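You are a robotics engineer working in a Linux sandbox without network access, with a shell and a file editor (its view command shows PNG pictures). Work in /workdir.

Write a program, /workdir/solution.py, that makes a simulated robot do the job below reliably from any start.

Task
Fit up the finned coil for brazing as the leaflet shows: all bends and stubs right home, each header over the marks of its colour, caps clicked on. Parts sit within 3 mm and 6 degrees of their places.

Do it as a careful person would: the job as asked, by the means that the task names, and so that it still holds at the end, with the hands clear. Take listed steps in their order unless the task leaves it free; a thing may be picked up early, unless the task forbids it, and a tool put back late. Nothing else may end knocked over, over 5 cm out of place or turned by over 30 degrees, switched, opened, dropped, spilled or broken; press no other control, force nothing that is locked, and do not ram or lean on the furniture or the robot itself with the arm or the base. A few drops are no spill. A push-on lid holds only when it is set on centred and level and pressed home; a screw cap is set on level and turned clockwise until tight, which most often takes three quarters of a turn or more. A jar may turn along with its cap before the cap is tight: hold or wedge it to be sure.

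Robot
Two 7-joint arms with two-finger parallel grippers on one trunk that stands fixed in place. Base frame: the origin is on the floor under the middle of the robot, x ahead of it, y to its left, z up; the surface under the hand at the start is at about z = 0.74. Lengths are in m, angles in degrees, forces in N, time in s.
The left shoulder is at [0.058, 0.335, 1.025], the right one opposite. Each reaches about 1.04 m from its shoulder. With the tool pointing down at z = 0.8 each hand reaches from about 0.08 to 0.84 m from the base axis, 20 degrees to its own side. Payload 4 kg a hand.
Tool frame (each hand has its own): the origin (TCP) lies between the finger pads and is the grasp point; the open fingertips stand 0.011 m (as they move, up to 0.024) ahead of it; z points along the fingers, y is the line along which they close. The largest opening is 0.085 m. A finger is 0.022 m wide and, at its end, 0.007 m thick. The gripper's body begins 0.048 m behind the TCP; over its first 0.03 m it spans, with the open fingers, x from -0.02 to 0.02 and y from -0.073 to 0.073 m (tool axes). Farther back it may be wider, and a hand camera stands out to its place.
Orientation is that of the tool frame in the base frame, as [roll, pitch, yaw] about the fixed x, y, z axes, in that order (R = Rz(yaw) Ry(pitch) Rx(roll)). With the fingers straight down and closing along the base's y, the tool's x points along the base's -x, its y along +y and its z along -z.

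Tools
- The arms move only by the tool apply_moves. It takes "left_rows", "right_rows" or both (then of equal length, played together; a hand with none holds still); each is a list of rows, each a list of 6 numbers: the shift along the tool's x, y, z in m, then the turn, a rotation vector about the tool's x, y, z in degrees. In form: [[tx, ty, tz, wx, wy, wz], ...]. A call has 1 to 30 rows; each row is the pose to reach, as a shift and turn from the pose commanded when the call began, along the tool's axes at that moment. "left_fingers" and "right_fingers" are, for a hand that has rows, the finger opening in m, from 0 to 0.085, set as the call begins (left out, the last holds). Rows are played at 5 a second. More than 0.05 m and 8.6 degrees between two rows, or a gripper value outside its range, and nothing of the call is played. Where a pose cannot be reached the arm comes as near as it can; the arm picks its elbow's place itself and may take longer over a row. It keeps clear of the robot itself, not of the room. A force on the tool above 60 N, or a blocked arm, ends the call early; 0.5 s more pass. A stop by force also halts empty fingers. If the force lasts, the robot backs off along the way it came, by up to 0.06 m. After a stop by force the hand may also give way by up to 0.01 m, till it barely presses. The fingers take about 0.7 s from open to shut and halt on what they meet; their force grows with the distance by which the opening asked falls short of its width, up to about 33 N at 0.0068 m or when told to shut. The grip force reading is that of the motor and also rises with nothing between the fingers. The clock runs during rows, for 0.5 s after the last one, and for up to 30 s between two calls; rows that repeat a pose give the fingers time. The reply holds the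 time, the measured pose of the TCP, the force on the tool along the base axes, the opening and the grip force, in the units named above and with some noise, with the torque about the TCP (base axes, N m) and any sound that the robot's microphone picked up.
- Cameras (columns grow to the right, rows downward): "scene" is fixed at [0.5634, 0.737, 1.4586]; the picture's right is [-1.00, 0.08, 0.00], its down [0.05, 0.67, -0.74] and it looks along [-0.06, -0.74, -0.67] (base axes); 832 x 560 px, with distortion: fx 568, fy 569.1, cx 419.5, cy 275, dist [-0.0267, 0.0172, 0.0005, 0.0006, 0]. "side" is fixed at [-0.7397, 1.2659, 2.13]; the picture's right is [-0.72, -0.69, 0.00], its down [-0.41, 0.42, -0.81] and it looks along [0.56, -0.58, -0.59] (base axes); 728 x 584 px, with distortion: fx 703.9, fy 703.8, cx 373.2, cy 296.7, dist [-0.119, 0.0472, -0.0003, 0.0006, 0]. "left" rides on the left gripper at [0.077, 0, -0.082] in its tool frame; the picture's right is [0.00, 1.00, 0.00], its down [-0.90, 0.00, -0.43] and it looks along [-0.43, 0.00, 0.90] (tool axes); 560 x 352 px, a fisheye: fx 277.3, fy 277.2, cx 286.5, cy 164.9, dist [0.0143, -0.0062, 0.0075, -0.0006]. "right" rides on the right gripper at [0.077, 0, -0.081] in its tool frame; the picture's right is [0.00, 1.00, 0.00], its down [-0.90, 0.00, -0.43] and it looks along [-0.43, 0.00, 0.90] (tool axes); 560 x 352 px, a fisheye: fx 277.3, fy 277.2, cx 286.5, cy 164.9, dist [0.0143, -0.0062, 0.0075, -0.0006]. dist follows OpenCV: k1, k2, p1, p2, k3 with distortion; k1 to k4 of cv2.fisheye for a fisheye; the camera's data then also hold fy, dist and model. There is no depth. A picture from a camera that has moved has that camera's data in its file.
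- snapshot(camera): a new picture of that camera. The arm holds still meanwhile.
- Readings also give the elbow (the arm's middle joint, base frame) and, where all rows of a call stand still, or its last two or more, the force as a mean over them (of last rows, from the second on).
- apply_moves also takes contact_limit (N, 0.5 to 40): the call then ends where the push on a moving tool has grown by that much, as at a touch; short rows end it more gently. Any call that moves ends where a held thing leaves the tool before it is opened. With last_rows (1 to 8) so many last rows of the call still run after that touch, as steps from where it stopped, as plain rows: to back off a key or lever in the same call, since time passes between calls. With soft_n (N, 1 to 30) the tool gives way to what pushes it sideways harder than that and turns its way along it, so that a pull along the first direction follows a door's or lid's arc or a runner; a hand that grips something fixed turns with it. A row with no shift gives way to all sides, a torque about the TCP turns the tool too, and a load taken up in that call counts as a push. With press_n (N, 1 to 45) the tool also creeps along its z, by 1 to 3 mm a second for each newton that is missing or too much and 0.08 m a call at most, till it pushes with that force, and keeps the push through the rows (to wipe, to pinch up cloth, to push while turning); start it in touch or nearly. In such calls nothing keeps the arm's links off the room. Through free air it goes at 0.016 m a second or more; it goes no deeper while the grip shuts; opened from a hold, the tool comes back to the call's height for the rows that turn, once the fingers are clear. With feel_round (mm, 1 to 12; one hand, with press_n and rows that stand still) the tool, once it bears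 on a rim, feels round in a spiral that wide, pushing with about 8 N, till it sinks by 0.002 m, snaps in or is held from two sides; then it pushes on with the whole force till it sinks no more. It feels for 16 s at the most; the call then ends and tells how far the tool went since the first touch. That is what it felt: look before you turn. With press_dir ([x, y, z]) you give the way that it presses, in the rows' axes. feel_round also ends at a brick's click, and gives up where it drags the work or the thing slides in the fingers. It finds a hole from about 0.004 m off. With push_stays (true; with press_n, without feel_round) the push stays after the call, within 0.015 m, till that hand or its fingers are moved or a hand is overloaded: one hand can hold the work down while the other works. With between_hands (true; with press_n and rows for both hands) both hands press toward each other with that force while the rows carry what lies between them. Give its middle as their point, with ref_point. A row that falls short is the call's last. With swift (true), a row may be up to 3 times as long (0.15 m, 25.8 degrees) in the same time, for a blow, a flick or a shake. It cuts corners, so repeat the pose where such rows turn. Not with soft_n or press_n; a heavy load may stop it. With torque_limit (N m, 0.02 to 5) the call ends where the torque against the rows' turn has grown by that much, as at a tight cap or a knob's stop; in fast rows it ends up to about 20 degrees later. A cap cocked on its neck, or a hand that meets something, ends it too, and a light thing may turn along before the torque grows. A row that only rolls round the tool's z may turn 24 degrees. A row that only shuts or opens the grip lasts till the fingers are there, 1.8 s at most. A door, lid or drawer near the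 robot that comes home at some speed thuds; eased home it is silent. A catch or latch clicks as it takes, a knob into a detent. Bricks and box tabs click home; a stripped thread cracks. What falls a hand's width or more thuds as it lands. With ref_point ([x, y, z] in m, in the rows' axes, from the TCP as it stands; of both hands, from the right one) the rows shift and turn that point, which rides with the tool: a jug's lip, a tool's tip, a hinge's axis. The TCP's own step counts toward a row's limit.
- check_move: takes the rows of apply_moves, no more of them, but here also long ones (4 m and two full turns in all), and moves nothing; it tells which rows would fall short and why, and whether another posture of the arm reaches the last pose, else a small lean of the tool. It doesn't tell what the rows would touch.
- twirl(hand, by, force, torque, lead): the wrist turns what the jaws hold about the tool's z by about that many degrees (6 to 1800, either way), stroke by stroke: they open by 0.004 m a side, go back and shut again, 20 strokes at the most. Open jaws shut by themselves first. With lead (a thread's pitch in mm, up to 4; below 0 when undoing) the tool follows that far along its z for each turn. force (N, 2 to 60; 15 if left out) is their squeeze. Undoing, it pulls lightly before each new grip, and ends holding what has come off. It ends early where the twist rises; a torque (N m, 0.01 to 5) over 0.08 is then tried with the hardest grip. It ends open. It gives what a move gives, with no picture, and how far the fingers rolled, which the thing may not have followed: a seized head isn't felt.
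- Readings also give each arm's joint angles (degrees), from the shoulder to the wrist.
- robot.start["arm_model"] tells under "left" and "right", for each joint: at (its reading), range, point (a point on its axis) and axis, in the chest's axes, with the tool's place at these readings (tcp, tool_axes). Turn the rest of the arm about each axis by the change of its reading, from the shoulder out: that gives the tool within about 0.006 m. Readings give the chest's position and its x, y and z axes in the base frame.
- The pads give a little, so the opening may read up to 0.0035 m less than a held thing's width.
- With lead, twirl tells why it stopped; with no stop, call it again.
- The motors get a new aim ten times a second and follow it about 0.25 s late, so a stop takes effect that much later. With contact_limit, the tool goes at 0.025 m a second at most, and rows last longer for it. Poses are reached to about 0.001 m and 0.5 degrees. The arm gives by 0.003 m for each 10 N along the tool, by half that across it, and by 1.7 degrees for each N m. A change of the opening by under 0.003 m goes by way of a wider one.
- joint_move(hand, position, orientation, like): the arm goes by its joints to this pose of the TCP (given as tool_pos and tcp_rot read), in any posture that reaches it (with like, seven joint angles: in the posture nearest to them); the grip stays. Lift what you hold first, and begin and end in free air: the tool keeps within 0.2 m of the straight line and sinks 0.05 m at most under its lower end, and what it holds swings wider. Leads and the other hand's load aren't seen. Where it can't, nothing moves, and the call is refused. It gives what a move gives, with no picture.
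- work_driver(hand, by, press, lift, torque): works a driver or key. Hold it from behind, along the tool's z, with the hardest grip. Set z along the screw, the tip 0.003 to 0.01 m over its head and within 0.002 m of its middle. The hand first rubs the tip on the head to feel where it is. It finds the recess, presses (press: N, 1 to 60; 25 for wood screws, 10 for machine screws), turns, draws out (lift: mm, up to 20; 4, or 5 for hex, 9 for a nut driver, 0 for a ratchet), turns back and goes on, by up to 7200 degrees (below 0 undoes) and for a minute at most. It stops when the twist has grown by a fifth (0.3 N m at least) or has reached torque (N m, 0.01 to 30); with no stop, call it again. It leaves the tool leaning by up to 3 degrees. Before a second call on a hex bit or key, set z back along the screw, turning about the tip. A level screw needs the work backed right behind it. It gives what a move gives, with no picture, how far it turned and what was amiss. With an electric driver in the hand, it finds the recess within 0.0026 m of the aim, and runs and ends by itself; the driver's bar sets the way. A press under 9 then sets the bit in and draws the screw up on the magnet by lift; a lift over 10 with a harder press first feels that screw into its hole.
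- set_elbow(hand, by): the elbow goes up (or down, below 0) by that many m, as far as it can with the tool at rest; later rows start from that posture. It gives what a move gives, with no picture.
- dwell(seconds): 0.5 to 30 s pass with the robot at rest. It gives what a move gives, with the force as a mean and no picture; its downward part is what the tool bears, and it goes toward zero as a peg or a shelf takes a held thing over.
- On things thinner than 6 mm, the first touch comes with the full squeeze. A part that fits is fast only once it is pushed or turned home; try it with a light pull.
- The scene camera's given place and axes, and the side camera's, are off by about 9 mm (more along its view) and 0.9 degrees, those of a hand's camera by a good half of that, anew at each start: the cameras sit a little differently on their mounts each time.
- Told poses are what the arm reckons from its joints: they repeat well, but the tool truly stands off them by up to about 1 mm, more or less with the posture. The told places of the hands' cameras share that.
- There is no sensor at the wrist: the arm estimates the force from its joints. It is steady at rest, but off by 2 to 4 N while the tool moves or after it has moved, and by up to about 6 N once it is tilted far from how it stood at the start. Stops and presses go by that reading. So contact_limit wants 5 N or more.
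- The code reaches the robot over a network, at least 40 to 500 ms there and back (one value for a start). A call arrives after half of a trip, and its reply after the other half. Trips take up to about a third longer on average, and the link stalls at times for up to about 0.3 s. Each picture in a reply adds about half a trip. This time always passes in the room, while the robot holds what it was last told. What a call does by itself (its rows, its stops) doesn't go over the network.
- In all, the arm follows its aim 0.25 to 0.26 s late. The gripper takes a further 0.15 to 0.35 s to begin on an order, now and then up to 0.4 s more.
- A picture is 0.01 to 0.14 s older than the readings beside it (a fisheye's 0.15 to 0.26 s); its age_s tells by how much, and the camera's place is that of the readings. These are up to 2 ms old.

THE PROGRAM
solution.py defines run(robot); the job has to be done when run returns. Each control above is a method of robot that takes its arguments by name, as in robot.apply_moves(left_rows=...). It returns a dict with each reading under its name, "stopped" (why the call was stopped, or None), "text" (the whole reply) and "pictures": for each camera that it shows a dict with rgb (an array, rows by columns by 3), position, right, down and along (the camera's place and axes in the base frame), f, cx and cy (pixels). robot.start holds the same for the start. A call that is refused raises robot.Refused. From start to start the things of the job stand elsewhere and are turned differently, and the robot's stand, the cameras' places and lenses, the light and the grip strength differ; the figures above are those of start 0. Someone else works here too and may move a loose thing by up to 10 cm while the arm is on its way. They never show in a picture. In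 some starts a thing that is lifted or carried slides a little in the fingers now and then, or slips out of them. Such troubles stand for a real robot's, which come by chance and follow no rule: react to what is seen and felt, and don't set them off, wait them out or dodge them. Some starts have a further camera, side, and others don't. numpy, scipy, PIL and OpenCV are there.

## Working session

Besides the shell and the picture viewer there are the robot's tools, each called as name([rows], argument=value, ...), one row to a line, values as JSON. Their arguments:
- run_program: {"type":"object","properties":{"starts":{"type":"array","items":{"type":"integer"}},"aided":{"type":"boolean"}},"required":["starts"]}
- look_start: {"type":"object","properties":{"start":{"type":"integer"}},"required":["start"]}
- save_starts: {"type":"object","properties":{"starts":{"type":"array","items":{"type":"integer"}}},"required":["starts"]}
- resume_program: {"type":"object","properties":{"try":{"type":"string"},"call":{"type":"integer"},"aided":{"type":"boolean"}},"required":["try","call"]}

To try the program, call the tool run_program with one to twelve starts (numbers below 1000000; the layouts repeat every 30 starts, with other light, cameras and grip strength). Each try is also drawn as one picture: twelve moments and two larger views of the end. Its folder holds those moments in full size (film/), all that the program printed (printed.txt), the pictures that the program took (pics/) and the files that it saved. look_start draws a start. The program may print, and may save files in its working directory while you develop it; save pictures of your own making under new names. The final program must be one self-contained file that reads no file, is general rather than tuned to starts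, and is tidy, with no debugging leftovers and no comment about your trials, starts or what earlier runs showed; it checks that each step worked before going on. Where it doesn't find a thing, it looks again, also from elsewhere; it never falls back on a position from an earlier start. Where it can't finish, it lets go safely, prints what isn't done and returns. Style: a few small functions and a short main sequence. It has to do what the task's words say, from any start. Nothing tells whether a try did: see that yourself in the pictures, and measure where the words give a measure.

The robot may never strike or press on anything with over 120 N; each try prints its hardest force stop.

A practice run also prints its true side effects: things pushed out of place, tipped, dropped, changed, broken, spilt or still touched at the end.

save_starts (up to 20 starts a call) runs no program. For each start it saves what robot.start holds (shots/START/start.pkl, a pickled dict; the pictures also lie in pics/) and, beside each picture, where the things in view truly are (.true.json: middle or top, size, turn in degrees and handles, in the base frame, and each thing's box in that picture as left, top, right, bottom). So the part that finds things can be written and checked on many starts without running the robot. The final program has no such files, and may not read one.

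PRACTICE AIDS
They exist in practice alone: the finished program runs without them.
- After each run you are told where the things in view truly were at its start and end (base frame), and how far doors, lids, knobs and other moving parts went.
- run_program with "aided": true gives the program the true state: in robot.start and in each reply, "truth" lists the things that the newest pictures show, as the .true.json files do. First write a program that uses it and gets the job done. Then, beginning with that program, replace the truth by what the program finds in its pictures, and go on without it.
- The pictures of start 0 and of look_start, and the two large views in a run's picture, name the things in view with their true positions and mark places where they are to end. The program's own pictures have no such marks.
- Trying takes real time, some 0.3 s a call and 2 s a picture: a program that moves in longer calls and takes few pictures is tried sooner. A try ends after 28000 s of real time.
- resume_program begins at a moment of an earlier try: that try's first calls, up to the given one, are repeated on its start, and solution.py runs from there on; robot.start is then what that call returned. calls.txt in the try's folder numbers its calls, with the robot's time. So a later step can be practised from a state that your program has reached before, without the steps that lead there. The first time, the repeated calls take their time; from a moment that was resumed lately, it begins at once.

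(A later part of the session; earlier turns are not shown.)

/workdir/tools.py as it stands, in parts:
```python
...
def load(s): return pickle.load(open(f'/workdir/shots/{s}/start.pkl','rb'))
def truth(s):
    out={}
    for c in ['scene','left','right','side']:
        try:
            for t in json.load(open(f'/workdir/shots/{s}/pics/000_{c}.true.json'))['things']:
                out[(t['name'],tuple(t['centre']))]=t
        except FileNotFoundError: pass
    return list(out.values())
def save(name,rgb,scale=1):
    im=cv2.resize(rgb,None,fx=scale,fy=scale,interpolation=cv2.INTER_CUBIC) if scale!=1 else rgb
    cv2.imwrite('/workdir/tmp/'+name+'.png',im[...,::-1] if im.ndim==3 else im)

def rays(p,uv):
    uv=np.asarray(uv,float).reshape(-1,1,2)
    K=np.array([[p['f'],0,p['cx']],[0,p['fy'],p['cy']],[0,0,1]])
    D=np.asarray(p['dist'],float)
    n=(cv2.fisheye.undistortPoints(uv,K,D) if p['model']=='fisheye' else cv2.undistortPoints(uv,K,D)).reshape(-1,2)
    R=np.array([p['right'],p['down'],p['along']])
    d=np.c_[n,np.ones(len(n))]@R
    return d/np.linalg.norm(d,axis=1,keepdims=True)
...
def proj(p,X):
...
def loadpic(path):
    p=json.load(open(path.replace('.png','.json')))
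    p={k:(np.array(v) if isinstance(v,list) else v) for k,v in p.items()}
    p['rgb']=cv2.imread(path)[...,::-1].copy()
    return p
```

```bash
cd /workdir; cat > lib0.py <<'E'
import numpy as np, cv2, pickle, time
from scipy.spatial.transform import Rotation as Rot
DOWN=np.diag([-1.,1,-1])
def rz(a): return Rot.from_euler('z',a,degrees=True).as_matrix()
def ry(a): return Rot.from_euler('y',a,degrees=True).as_matrix()
def rx(a): return Rot.from_euler('x',a,degrees=True).as_matrix()
class Arm:
    def __init__(s,robot,name):
        s.r=robot; s.n=name; s.last=robot.start; s.sync()
    def meas(s):
        return np.array(s.last[s.n+'_tool_pos']),Rot.from_euler('xyz',s.last[s.n+'_tcp_rot'],degrees=True).as_matrix()
    def sync(s): s.p,s.R=s.meas()
    def go(s,p=None,R=None,fingers=None,step=0.04,hold=0,**kw):
        p=s.p if p is None else np.array(p,float); R=s.R if R is None else R
        while True:
            d=s.R.T@(p-s.p); w=Rot.from_matrix(s.R.T@R).as_rotvec(degrees=True)
            n=max(1,int(np.ceil(max(np.linalg.norm(d)/step,np.linalg.norm(w)/8))))
            m=min(n,30-hold)
            rows=[list(map(float,np.r_[d,w]*min(i+1,m)/n)) for i in range(m+hold)]
            a={s.n+'_rows':rows}
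            if fingers is not None: a[s.n+'_fingers']=fingers
            t=time.time()
            s.last=s.r.apply_moves(**a,**kw)
            if s.last['stopped']:
                s.sync(); return s.last
            s.p=s.p+s.R@(d*m/n); s.R=s.R@Rot.from_rotvec(w*m/n,degrees=True).as_matrix()
            if m==n: return s.last
    def snap(s):
        return s.r.snapshot(camera=s.n)['pictures'][s.n]
E
cat > build.sh <<'E'
#!/bin/bash
cat "$@" > /workdir/solution.py
E
chmod +x build.sh
cat > e1.py <<'E'
def run(robot):
    print(dir(robot))
    print(robot.start.get('truth'))
    A=Arm(robot,'right'); B=Arm(robot,'left')
    r=B.go([0.35,0.4,1.07]); print(r['text']); print(r.keys(), r['pictures'].keys())
    n=np.array([-0.947,-0.32,0]); u=np.array([-0.32,0.947,0]); c=np.array([0.828,0.013,0.74])
    for (a,h,dist,pitch) in [(0,1.02,0.15,50),(-0.13,0.86,0.10,55),(0,0.86,0.10,55),(0.13,0.86,0.10,55),(0.13,0.96,0.06,55),(0,0.96,0.06,55),(-0.13,0.96,0.06,55)]:
        p=c+u*a+n*dist; p[2]=h+0.06
        R=rz(18.7)@ry(-pitch)@DOWN
        r=A.go(p,R); print(r['stopped'],r['right_tool_pos'],p, r['pictures'].keys())
        A.snap()
    print(r['text'])
E
./build.sh lib0.py e1.py
```

```text
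(no output)
```

run_program(starts=[0], aided=true)

```text
start 0: the program ran to its end; ended at 15 s after 15 calls; force stops 0; side effects: none; picture: runs/003_start0/film.png
truly, at the start (base frame, m): finned coil middle [0.575, -0.002, 0.792], turned -87.0 degrees; short bend middle [0.413, 0.367, 0.776], turned -91.0 degrees; short bend middle [0.411, 0.267, 0.776], turned -91.0 degrees; short bend middle [0.475, 0.366, 0.776], turned -91.0 degrees; short bend middle [0.473, 0.266, 0.776], turned -91.0 degrees; short bend middle [0.537, 0.365, 0.776], turned -91.0 degrees; short bend middle [0.535, 0.265, 0.776], turned -91.0 degrees; short bend middle [0.599, 0.365, 0.776], turned -91.0 degrees; short bend middle [0.597, 0.265, 0.776], turned -91.0 degrees; short bend middle [0.661, 0.364, 0.776], turned -91.0 degrees; short bend middle [0.659, 0.264, 0.776], turned -91.0 degrees; long bend middle [0.429, -0.294, 0.776], turned -88.0 degrees; long bend middle [0.487, -0.292, 0.776], turned -88.0 degrees; stub tube middle [0.668, -0.516, 0.771], turned 80.0 degrees; stub tube middle [0.395, -0.093, 0.771], turned 73.0 degrees; stub tube middle [0.382, -0.416, 0.771], turned 134.0 degrees
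truly, at the end (base frame, m): finned coil middle [0.575, -0.002, 0.792], turned -87.0 degrees; short bend middle [0.413, 0.367, 0.776], turned -91.0 degrees; short bend middle [0.411, 0.267, 0.776], turned -91.0 degrees; short bend middle [0.475, 0.366, 0.776], turned -91.0 degrees; short bend middle [0.473, 0.266, 0.776], turned -91.0 degrees; short bend middle [0.537, 0.365, 0.776], turned -91.0 degrees; short bend middle [0.535, 0.265, 0.776], turned -91.0 degrees; short bend middle [0.599, 0.365, 0.776], turned -91.0 degrees; short bend middle [0.597, 0.265, 0.776], turned -91.0 degrees; short bend middle [0.661, 0.364, 0.776], turned -91.0 degrees; short bend middle [0.659, 0.264, 0.776], turned -91.0 degrees; long bend middle [0.429, -0.294, 0.776], turned -88.0 degrees; long bend middle [0.487, -0.292, 0.776], turned -88.0 degrees; stub tube middle [0.668, -0.516, 0.771], turned 80.0 degrees; stub tube middle [0.395, -0.093, 0.771], turned 73.0 degrees; stub tube middle [0.382, -0.416, 0.771], turned 134.0 degrees
498, 0.3998, 1.0708]
left_tcp_rot: [-179.9, 0.1, 179.9]
left_ft_force: [0.2, -0.3, -0.9]
left_wrist_torque: [-0.11, -0.16, -0.09]
left_grip_width: 0.0852
left_gripper_force: 0.1
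left_joint angles: [-93.2, 16.2, -96.3, 101.8, 16.2, 80.3, 174.0]
left_elbow: [0.041, 0.44, 1.4309]
right_tool_pos: [0.4104, -0.2078, 1.0847]
right_tcp_rot: [179.9, -0.1, 179.9]
right_ft_force: [-1.0, 0.1, -0.6]
right_wrist_torque: [0.29, -0.05, 0.05]
right_grip_width: 0.0852
right_gripper_force: 0.1
right_joint angles: [-32.8, 21.1, -72.8, 88.8, 20.1, 84.9, 139.2]
right_elbow: [0.1771, -0.4178, 1.4191]
left joints allow a turn about the tool's z of: [60.0, -360.0]
chest position: [-0.0, 0.0, 1.0248]
chest axes: [[1.0, 0.0, 0.0], [0.0, 1.0, 0.0], [0.0, 0.0, 1.0]]
dict_keys(['stopped', 'text', 'time_s', 'left_tool_pos', 'left_tcp_rot', 'left_ft_force', 'left_wrist_torque', 'left_grip_width', 'left_gripper_force', 'left_joint angles', 'left_elbow', 'right_tool_pos', 'right_tcp_rot', 'right_ft_force', 'right_wrist_torque', 'right_grip_width', 'right_gripper_force', 'right_joint angles', 'right_elbow', "left joints allow a turn about the tool's z of", 'chest position', 'chest axes', 'truth', 'pictures']) dict_keys([])
None [0.686, -0.0353, 1.0796] [ 0.68595 -0.035    1.08   ] dict_keys([])
None [0.775, -0.1417, 0.9205] [ 0.7749  -0.14211  0.92   ] dict_keys([])
None [0.7335, -0.0195, 0.9205] [ 0.7333 -0.019   0.92  ] dict_keys([])
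None [0.6922, 0.1039, 0.9195] [0.6917  0.10411 0.92   ] dict_keys([])
None [0.7295, 0.117, 1.0194] [0.72958 0.11691 1.02   ] dict_keys([])
None [0.7712, -0.0058, 1.0202] [ 0.77118 -0.0062   1.02   ] dict_keys([])
None [0.8121, -0.1291, 1.0203] [ 0.81278 -0.12931  1.02   ] dict_keys([])
time_s: 14.6
left_tool_pos: [0.3502, 0.3995, 1.0706]
left_tcp_rot: [179.9, -0.1, 179.9]
left_ft_force: [-0.6, -0.9, -0.6]
left_wrist_torque: [0.08, -0.24, 0.08]
left_grip_width: 0.0852
left_gripper_force: 0.1
left_joint angles: [-92.5, 16.0, -95.7, 101.7, 16.2, 80.4, 173.9]
left_elbow: [0.0429, 0.439, 1.431]
right_tool_pos: [0.8121, -0.1291, 1.0203]
right_tcp_rot: [179.8, 54.9, -161.5]
right_ft_force: [2.7, 2.2, 1.8]
right_wrist_torque: [-0.08, 0.28, 0.14]
right_grip_width: 0.0852
right_gripper_force: 0.0
right_joint angles: [-15.1, 49.4, -54.5, 81.9, 92.0, 26.8, 117.0]
right_elbow: [0.3633, -0.42, 1.3031]
right joints allow a turn about the tool's z of: [350.0, -50.0]
chest position: [-0.0, 0.0001, 1.0248]
chest axes: [[1.0, -0.0001, 0.0], [0.0001, 1.0, 0.0], [0.0, 0.0, 1.0]]
```

```bash
cd /workdir; ls -R runs/003_start0; head -c 900 runs/003_start0/printed.txt; cat runs/003_start0/calls.txt | cut -c1-200; python3 -c "
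from tools import *
import glob
fs=sorted(glob.glob('runs/003_start0/pics/*right.png'))
ims=[loadpic(f)['rgb'][::-1,::-1] for f in fs][-7:]
ims.append(ims[0]*0)
save('a',np.vstack([np.hstack(ims[i:i+2]) for i in (0,2,4,6)]),1.4)
"
```

```text
runs/003_start0:
calls.txt
film
film.png
pics
printed.txt
solution.py

runs/003_start0/film:
00_0s.png
01_0s.png
02_7s.png
03_7s.png
04_7s.png
05_7s.png
06_13s.png
07_13s.png
08_13s.png
09_13s.png
10_15s.png
11_15s.png

runs/003_start0/pics:
000_left.json
000_left.png
000_right.json
000_right.png
000_scene.json
000_scene.png
000_side.json
000_side.png
003_right.json
003_right.png
006_right.json
006_right.png
008_right.json
008_right.png
010_right.json
010_right.png
012_right.json
012_right.png
015_right.json
015_right.png
017_right.json
017_right.png
['Refused', '__class__', '__delattr__', '__dict__', '__dir__', '__doc__', '__eq__', '__firstlineno__', '__format__', '__ge__', '__getattr__', '__getattribute__', '__getstate__', '__gt__', '__hash__', '__init__', '__init_subclass__', '__le__', '__lt__', '__module__', '__ne__', '__new__', '__reduce__', '__reduce_ex__', '__repr__', '__setattr__', '__sizeof__', '__static_attributes__', '__str__', '__subclasshook__', '__weakref__', '_answer', '_n', 'start']
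[{'name': 'finned coil', 'centre': [0.575, -0.002, 0.792], 'size': [0.372, 0.206, 0.104], 'yaw': -87.0, 'tilt': 0, 'foot_top_z': [0.74, 0.844]}, {'name': 'short bend', 'centre': [0.413, 0.367, 0.776], 'size': [0.066, 0.016, 0.054], 'yaw': -91.0, 'tilt': 0, 'foot_top_z': [0.749, 0.803]}, {'name': 'short bend', 'centre': [0.411, 0.267, 0.776], 'size': [0.066, 0.016, 0.054], 'yaw': -91.0, 'tilt': 0, 'foot_top_z': [0.749, 0.803]}, {'name': 'sh1 2.3 s apply_moves
2 4.8 s apply_moves
3 4.8 s snapshot
4 6.7 s apply_moves
5 6.8 s snapshot
6 8.2 s apply_moves
7 8.2 s snapshot
8 9.6 s apply_moves
9 9.7 s snapshot
10 10.8 s apply_moves
11 10.9 s snapshot
12 13.0 s apply_moves
13 13.1 s snapshot
14 14.6 s apply_moves
15 14.7 s snapshot
```

View /workdir/tmp/a.png

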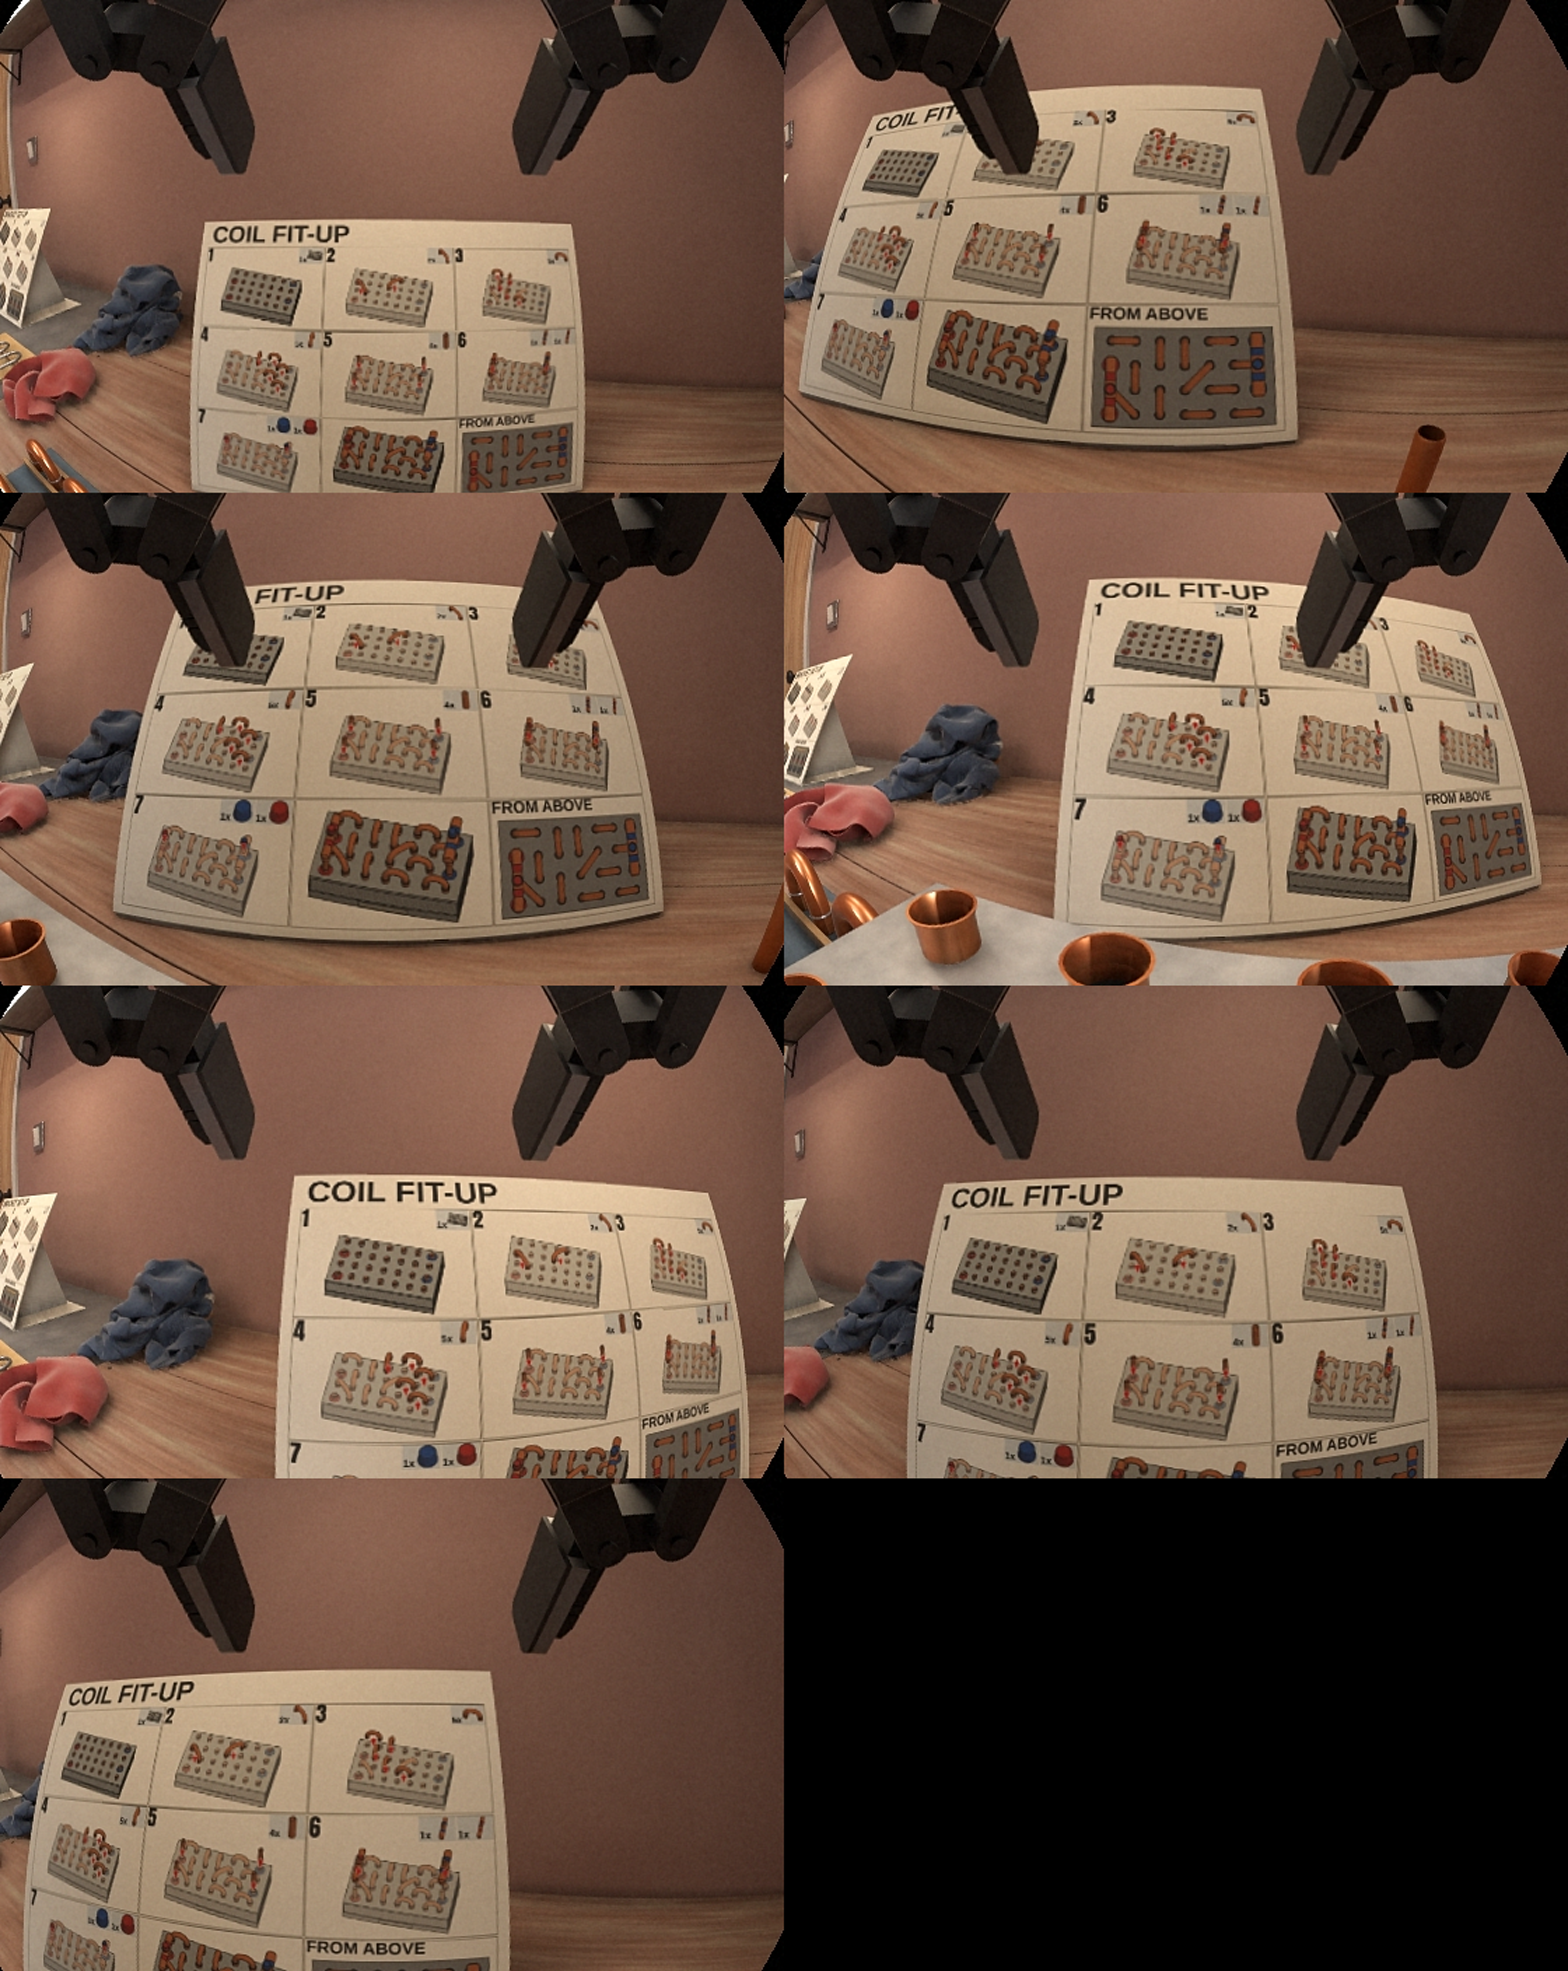

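```bash
cd /workdir; cat >> tools.py <<'E'
def tri(ps,uvs):
    A=np.zeros((3,3)); b=np.zeros(3)
    for p,uv in zip(ps,uvs):
        d=rays(p,[uv])[0]; M=np.eye(3)-np.outer(d,d); A+=M; b+=M@p['position']
    return np.linalg.solve(A,b)
E
python3 -c "
from tools import *
import glob
fs=sorted(glob.glob('runs/003_start0/pics/*right.png'))[-7:]
P=[loadpic(f) for f in fs]
def uv(i,x,y):
    x-= (i%2)*784; y-=(i//2)*492.8
    return (559.5-x/1.4,351.5-y/1.4)
print(tri([P[0],P[3],P[4],P[5],P[6]],[uv(0,205,222),uv(3,1089,580),uv(4,294,1176),uv(5,944,1185),uv(6,65,1685)]))
print(tri([P[0],P[1],P[4],P[5],P[6]],[uv(0,571,224),uv(1,1260,89),uv(4,709,1193),uv(5,1403,1186),uv(6,491,1671)]))
print(tri([P[1],P[2],P[3]],[uv(1,1297,440),uv(2,663,912),uv(3,1540,885)]))
print(tri([P[1],P[2]],[uv(1,799,393),uv(2,113,912)]))
"

```

```text
[0.90502072 0.25421561 1.00817706]
[ 1.03983809 -0.14680563  1.00709456]
[ 0.8958395  -0.19284793  0.74427987]
[0.76170259 0.20829097 0.74559956]
```

```bash
cd /workdir; cat > e1.py <<'E'
def run(robot):
    A=Arm(robot,'right'); B=Arm(robot,'left')
    r=B.go([0.35,0.4,1.07])
    o=np.array([0.762,0.208,0.745]); u=np.array([0.134,-0.401,0]); v=np.array([0.143,0.046,0.263])
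    n=np.array([-0.824,-0.27,0.496])
    A.go([0.68,-0.1,1.08],rz(18.7)@ry(-50)@DOWN)
    for (a,b,pitch) in [(5/6,.75,64),(.5,.75,64),(1/6,.46,60),(.5,.46,60),(5/6,.46,60),(5/6,.16,50),(.5,.16,50),(1/6,.16,50)]:
        R=rz(18.7)@ry(-pitch)@DOWN
        c=o+a*u+b*v
        d=np.array([-0.32,0,0.947])
        dist=0.13 if pitch>55 else 0.14
        cam=c-R@d*dist
        p=cam-R@np.array([0.077,0,-0.082])
        print('clear',(p+R[:,2]*0.011-o)@n, cam)
        r=A.go(p,R); print(r['stopped'],r['right_tool_pos'],p)
        A.snap()
E
./build.sh lib0.py e1.py
```

```text
(no output)
```

run_program(starts=[0])

```text
start 0: the program ran to its end; ended at 17 s after 18 calls; force stops 0; side effects: coil block is still touched; picture: runs/004_start0/film.png
truly, at the start (base frame, m): finned coil middle [0.575, -0.002, 0.792], turned -87.0 degrees; short bend middle [0.413, 0.367, 0.776], turned -91.0 degrees; short bend middle [0.411, 0.267, 0.776], turned -91.0 degrees; short bend middle [0.475, 0.366, 0.776], turned -91.0 degrees; short bend middle [0.473, 0.266, 0.776], turned -91.0 degrees; short bend middle [0.537, 0.365, 0.776], turned -91.0 degrees; short bend middle [0.535, 0.265, 0.776], turned -91.0 degrees; short bend middle [0.599, 0.365, 0.776], turned -91.0 degrees; short bend middle [0.597, 0.265, 0.776], turned -91.0 degrees; short bend middle [0.661, 0.364, 0.776], turned -91.0 degrees; short bend middle [0.659, 0.264, 0.776], turned -91.0 degrees; long bend middle [0.429, -0.294, 0.776], turned -88.0 degrees; long bend middle [0.487, -0.292, 0.776], turned -88.0 degrees; stub tube middle [0.668, -0.516, 0.771], turned 80.0 degrees; stub tube middle [0.395, -0.093, 0.771], turned 73.0 degrees; stub tube middle [0.382, -0.416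, 0.771], turned 134.0 degrees
truly, at the end (base frame, m): finned coil middle [0.574, -0.002, 0.792], turned -87.0 degrees; short bend middle [0.413, 0.367, 0.776], turned -91.0 degrees; short bend middle [0.411, 0.267, 0.776], turned -91.0 degrees; short bend middle [0.475, 0.366, 0.776], turned -91.0 degrees; short bend middle [0.473, 0.266, 0.776], turned -91.0 degrees; short bend middle [0.537, 0.365, 0.776], turned -91.0 degrees; short bend middle [0.535, 0.265, 0.776], turned -91.0 degrees; short bend middle [0.599, 0.365, 0.776], turned -91.0 degrees; short bend middle [0.597, 0.265, 0.776], turned -91.0 degrees; short bend middle [0.661, 0.364, 0.776], turned -91.0 degrees; short bend middle [0.659, 0.264, 0.776], turned -91.0 degrees; long bend middle [0.429, -0.294, 0.776], turned -88.0 degrees; long bend middle [0.487, -0.292, 0.776], turned -88.0 degrees; stub tube middle [0.668, -0.516, 0.771], turned 80.0 degrees; stub tube middle [0.395, -0.093, 0.771], turned 73.0 degrees; stub tube middle [0.382, -0.416, 0.771], turned 134.0 degrees
clear 0.030696654701841106 [ 0.85883379 -0.13298944  0.95882804]
None [0.9603, -0.0991, 0.9924] [ 0.96061692 -0.09853775  0.99208875]
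clear 0.031411988035174566 [8.14167122e-01 6.77225702e-04 9.58828040e-01]
None [0.9169, 0.0332, 0.9912] [0.91595026 0.03512892 0.99208875]
clear 0.02966836669846102 [0.72942322 0.12147532 0.89150834]
None [0.8333, 0.1561, 0.9165] [0.83315609 0.15658696 0.9171923 ]
clear 0.028953033365127737 [ 0.77408989 -0.01219135  0.89150834]
None [0.8777, 0.0221, 0.9175] [0.87782275 0.02292029 0.9171923 ]
clear 0.028237700031794356 [ 0.81875655 -0.14585802  0.89150834]
None [0.9227, -0.111, 0.9178] [ 0.92248942 -0.11074638  0.9171923 ]
clear 0.03143983392745025 [ 0.77306923 -0.16060147  0.83798199]
None [0.8795, -0.1247, 0.8446] [ 0.87945069 -0.12459334  0.84425883]
clear 0.032155167260783636 [ 0.72840256 -0.02693481  0.83798199]
None [0.8342, 0.0082, 0.8441] [0.83478402 0.00907333 0.84425883]
clear 0.032870500594116926 [0.68373589 0.10673186 0.83798199]
None [0.7924, 0.1407, 0.845] [0.79011736 0.14274    0.84425883]
```

```bash
cd /workdir; python3 -c "
from tools import *
import glob
fs=sorted(glob.glob('runs/004_start0/pics/*right.png'))[-8:]
P=[loadpic(f) for f in fs]
o=np.array([0.762,0.208,0.745]); u=np.array([0.134,-0.401,0]); v=np.array([0.143,0.046,0.263])
ims=[]
for p,(a,b) in zip(P,[(5/6,.75),(.5,.75),(1/6,.46),(.5,.46),(5/6,.46),(5/6,.16),(.5,.16),(1/6,.16)]):
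    aa,bb=np.meshgrid(np.linspace(a-.18,a+.18,640),np.linspace(b+.17,b-.17,440))
    X=o+aa[...,None]*u+bb[...,None]*v
    q=proj(p,X).astype(np.float32)
    im=cv2.remap(p['rgb'],q[...,0],q[...,1],cv2.INTER_CUBIC)
    ims.append(np.clip(im*1.4,0,255).astype(np.uint8))
ims=[ims[i] for i in (1,0,2,3,4,7,6,5)]
save('a',np.vstack([np.hstack(ims[i:i+2]) for i in (0,2,4,6)]))
"
```

```text
(no output)
```

View /workdir/tmp/a.png

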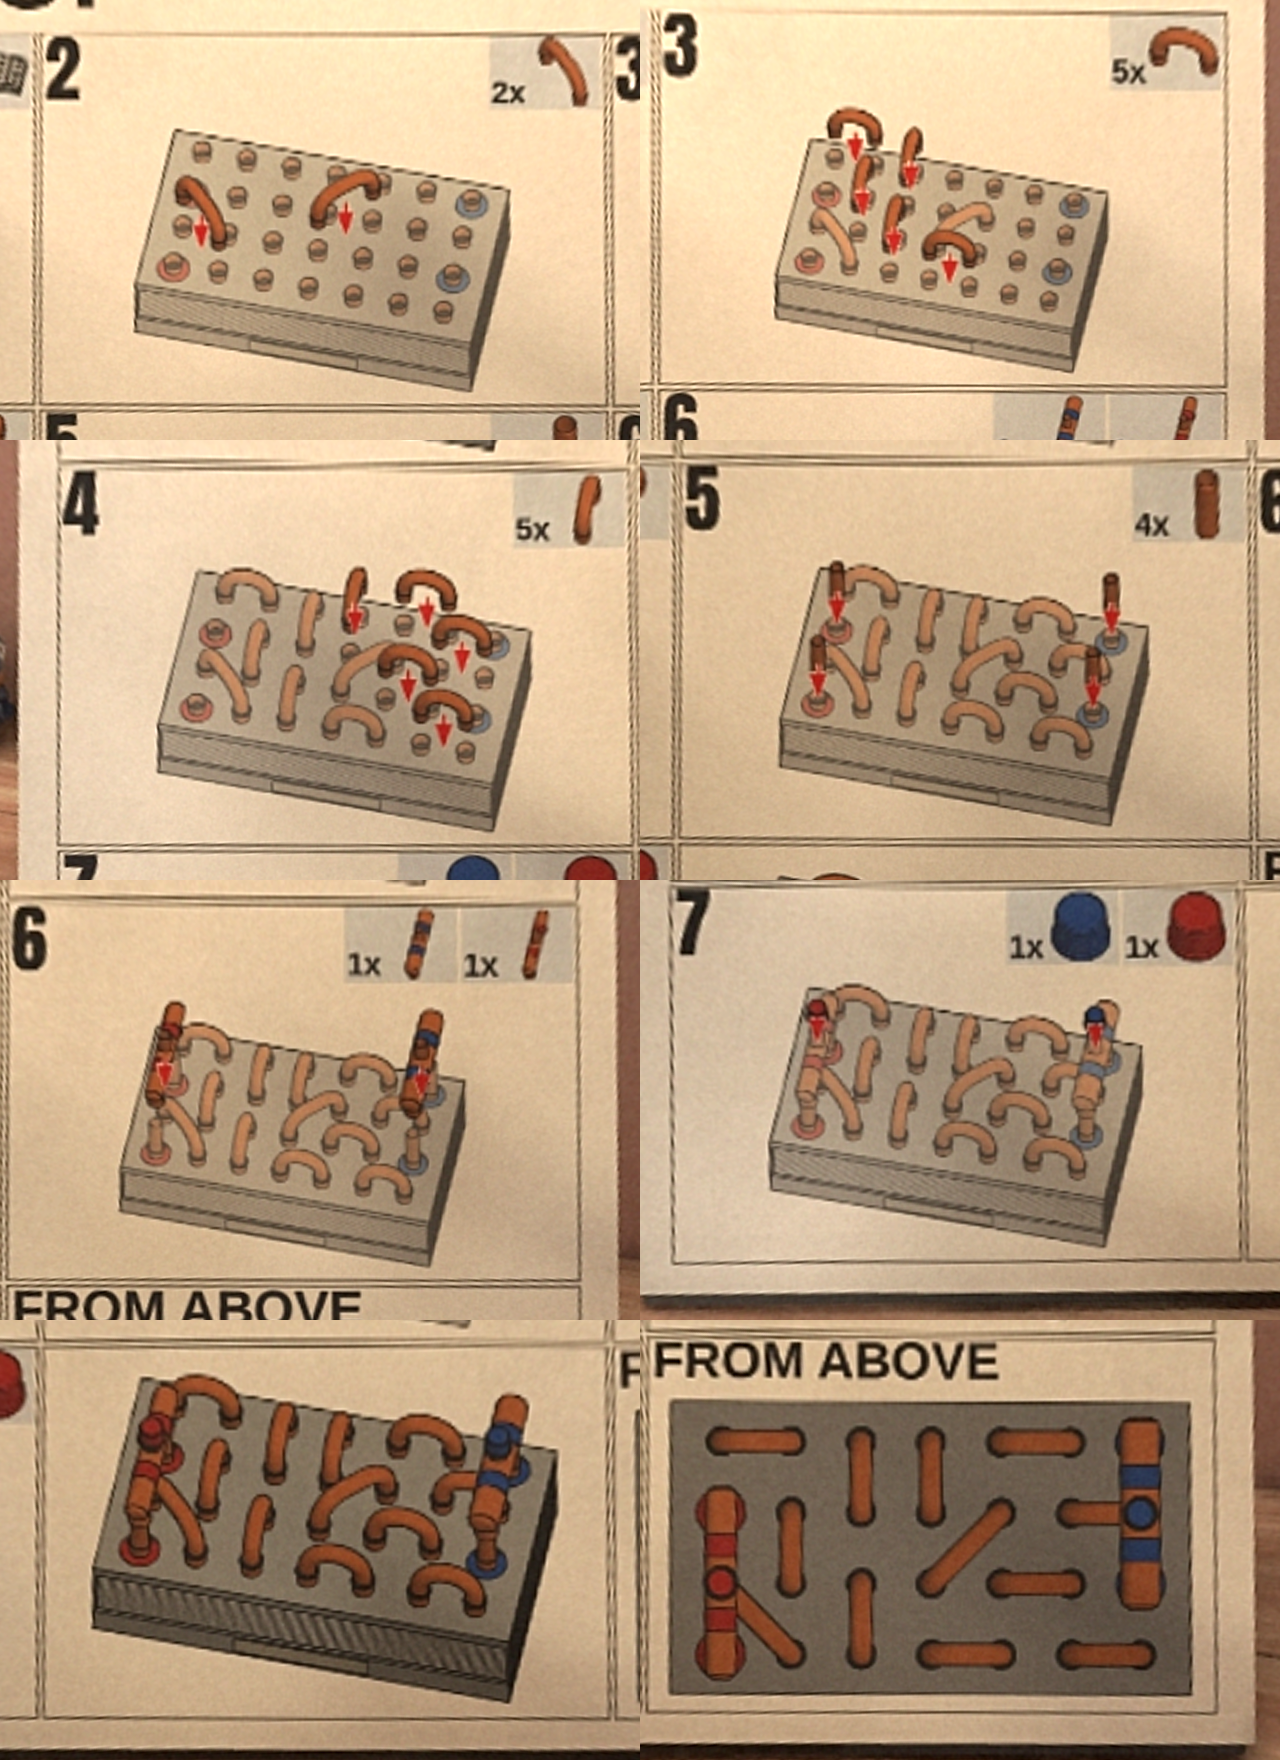

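```bash
cd /workdir
cat > e1.py <<'E'
def look(A,c,yaw,dist,pitch=0):
    R=rz(yaw)@ry(-pitch)@DOWN
    d=np.array([-0.43,0,0.903])
    p=np.array(c)-R@d*dist-R@np.array([0.077,0,-0.082])
    r=A.go(p,R)
    print(np.round(np.array(r[A.n+'_tool_pos'])-p,4),r['stopped'],r[A.n+'_joint angles'],r.get(A.n+" joints allow a turn about the tool's z of"))
    A.snap()
def run(robot):
    A=Arm(robot,'right'); B=Arm(robot,'left')
    r=B.go([0.3,0.45,1.07])
    for yaw in (0,45,90,150,60,0,-45):
        look(A,[0.56,-0.05,0.84],yaw,0.22,-5)
    for yaw in (-45,0,45,90,135):
        look(A,[0.63,-0.34,0.78],yaw,0.22,10)
    for yaw in (90,45,0):
        look(A,[0.44,-0.39,0.76],yaw,0.2,10)
    A.go([0.3,-0.45,1.07],DOWN)
    for yaw in (0,-45,-90,-150,-60,0,45):
        look(B,[0.56,0.05,0.84],yaw,0.22,-5)
    for yaw in (45,0,-60):
        look(B,[0.47,0.31,0.78],yaw,0.2,10)
E
./build.sh lib0.py e1.py
```

```text
(no output)
```

run_program(starts=[0])

```text
start 0: the program ran to its end; ended at 55 s after 52 calls; force stops 0; side effects: none; picture: runs/005_start0/film.png
truly, at the start (base frame, m): finned coil middle [0.575, -0.002, 0.792], turned -87.0 degrees; short bend middle [0.413, 0.367, 0.776], turned -91.0 degrees; short bend middle [0.411, 0.267, 0.776], turned -91.0 degrees; short bend middle [0.475, 0.366, 0.776], turned -91.0 degrees; short bend middle [0.473, 0.266, 0.776], turned -91.0 degrees; short bend middle [0.537, 0.365, 0.776], turned -91.0 degrees; short bend middle [0.535, 0.265, 0.776], turned -91.0 degrees; short bend middle [0.599, 0.365, 0.776], turned -91.0 degrees; short bend middle [0.597, 0.265, 0.776], turned -91.0 degrees; short bend middle [0.661, 0.364, 0.776], turned -91.0 degrees; short bend middle [0.659, 0.264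, 0.776], turned -91.0 degrees; long bend middle [0.429, -0.294, 0.776], turned -88.0 degrees; long bend middle [0.487, -0.292, 0.776], turned -88.0 degrees; stub tube middle [0.668, -0.516, 0.771], turned 80.0 degrees; stub tube middle [0.395, -0.093, 0.771], turned 73.0 degrees; stub tube middle [0.382, -0.416, 0.771], turned 134.0 degrees
truly, at the end (base frame, m): finned coil middle [0.575, -0.002, 0.792], turned -87.0 degrees; short bend middle [0.413, 0.367, 0.776], turned -91.0 degrees; short bend middle [0.411, 0.267, 0.776], turned -91.0 degrees; short bend middle [0.475, 0.366, 0.776], turned -91.0 degrees; short bend middle [0.473, 0.266, 0.776], turned -91.0 degrees; short bend middle [0.537, 0.365, 0.776], turned -91.0 degrees; short bend middle [0.535, 0.265, 0.776], turned -91.0 degrees; short bend middle [0.599, 0.365, 0.776], turned -91.0 degrees; short bend middle [0.597, 0.265, 0.776], turned -91.0 degrees; short bend middle [0.661, 0.364, 0.776], turned -91.0 degrees; short bend middle [0.659, 0.264, 0.776], turned -91.0 degrees; long bend middle [0.429, -0.294, 0.776], turned -88.0 degrees; long bend middle [0.487, -0.292, 0.776], turned -88.0 degrees; stub tube middle [0.668, -0.516, 0.771], turned 80.0 degrees; stub tube middle [0.395, -0.093, 0.771], turned 73.0 degrees; stub tube middle [0.382, -0.416, 0.771], turned 134.0 degrees
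[ 0.0002  0.0004 -0.001 ] None [7.0, 51.9, -53.9, 59.4, 36.0, 88.1, 128.7] [340.0, -50.0]
[ 0.0001 -0.0006 -0.0003] None [7.0, 54.5, -60.5, 58.5, 44.2, 92.7, 170.3] [360.0, -10.0]
[-0.004   0.0003 -0.0006] None [6.0, 75.1, -107.8, 59.6, 85.2, 117.6, 175.5] [360.0, 0.0]
[-0.0111 -0.0031 -0.0007] None [5.7, 75.1, -107.9, 60.2, 85.0, 117.3, 175.6] [360.0, 0.0]
[-0.0045  0.0096 -0.0009] None [1.0, 62.3, -81.4, 61.4, 57.1, 96.3, 92.7] [300.0, -90.0]
[ 0.0053  0.0077 -0.0009] None [-0.7, 56.4, -72.7, 66.6, 50.2, 85.4, 34.2] [260.0, -150.0]
[ 0.0085  0.0008 -0.0012] None [0.7, 51.6, -64.4, 69.2, 46.1, 79.5, -8.9] [220.0, -190.0]
[-0.3038  0.1978 -0.002 ] None [-1.4, 39.6, -68.1, 112.5, 37.6, 67.1, -34.4] [260.0, -250.0]
[-0.32    0.2336 -0.0023] None [3.4, 43.2, -77.8, 117.3, 47.4, 72.3, -9.6] [250.0, -210.0]
[-0.357   0.2474 -0.0025] None [3.0, 45.8, -89.8, 127.3, 55.8, 74.7, 17.0] [240.0, -180.0]
[-0.3917  0.2307 -0.0027] None [-4.6, 53.6, -106.2, 137.7, 62.0, 79.7, 50.1] [280.0, -150.0]
[-0.4051  0.1946 -0.0025] None [-13.8, 69.3, -121.6, 141.2, 63.1, 90.6, 96.0] [360.0, -90.0]
[-0.2562  0.4555 -0.0035] None [34.0, 50.5, -74.4, 115.7, 65.4, 69.6, 45.5] [310.0, -140.0]
[-0.2321  0.4675 -0.0023] None [40.0, 49.4, -64.4, 104.1, 54.2, 71.4, 14.3] [250.0, -180.0]
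[-0.2064  0.4575 -0.0021] None [40.2, 48.3, -55.6, 96.3, 42.6, 70.3, -15.1] [220.0, -210.0]
[-0.0004 -0.0009  0.0002] None [6.3, 53.9, -58.9, 58.4, 39.9, 90.7, 127.0] [60.0, -210.0]
[-0.0005 -0.0006 -0.0001] None [6.0, 56.8, -66.4, 58.3, 48.7, 95.0, 167.9] [10.0, -240.0]
[-0.0044 -0.0017  0.0002] None [6.1, 75.1, -107.9, 59.9, 85.3, 117.5, 175.3] [0.0, -360.0]
[-0.012   0.0026 -0.0008] None [5.9, 75.1, -107.9, 60.2, 85.1, 117.5, 175.5] [0.0, -360.0]
[-0.0053 -0.0102 -0.0002] None [1.1, 62.3, -81.6, 61.3, 57.2, 96.5, 92.3] [90.0, -290.0]
[ 0.0041 -0.0073 -0.0003] None [-1.1, 56.8, -73.9, 67.0, 51.1, 85.7, 33.5] [150.0, -230.0]
[ 0.0076 -0.0012 -0.0006] None [0.9, 51.3, -63.9, 69.3, 45.7, 79.2, -8.9] [190.0, -180.0]
[-0.1438 -0.3293 -0.0014] None [23.0, 50.6, -59.9, 89.9, 39.7, 74.8, -40.7] [240.0, -30.0]
[-0.155  -0.354  -0.0016] None [26.2, 53.7, -67.8, 92.9, 50.7, 80.2, -9.8] [200.0, -40.0]
[-0.189  -0.362  -0.0017] None [23.4, 55.3, -79.5, 106.6, 64.1, 80.5, 32.0] [150.0, -70.0]
```

```bash
cd /workdir; python3 -c "
from tools import *
import glob
fs=sorted(glob.glob('runs/005_start0/pics/*right.png'))[1:]
fl=sorted(glob.glob('runs/005_start0/pics/*left.png'))[1:]
ims=[loadpic(f)['rgb'] for f in [fs[0],fs[3],fs[5],fl[0]]]
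save('a',np.vstack([np.hstack(ims[i:i+2]) for i in (0,2)]),1.5)
"
```

```text
(no output)
```

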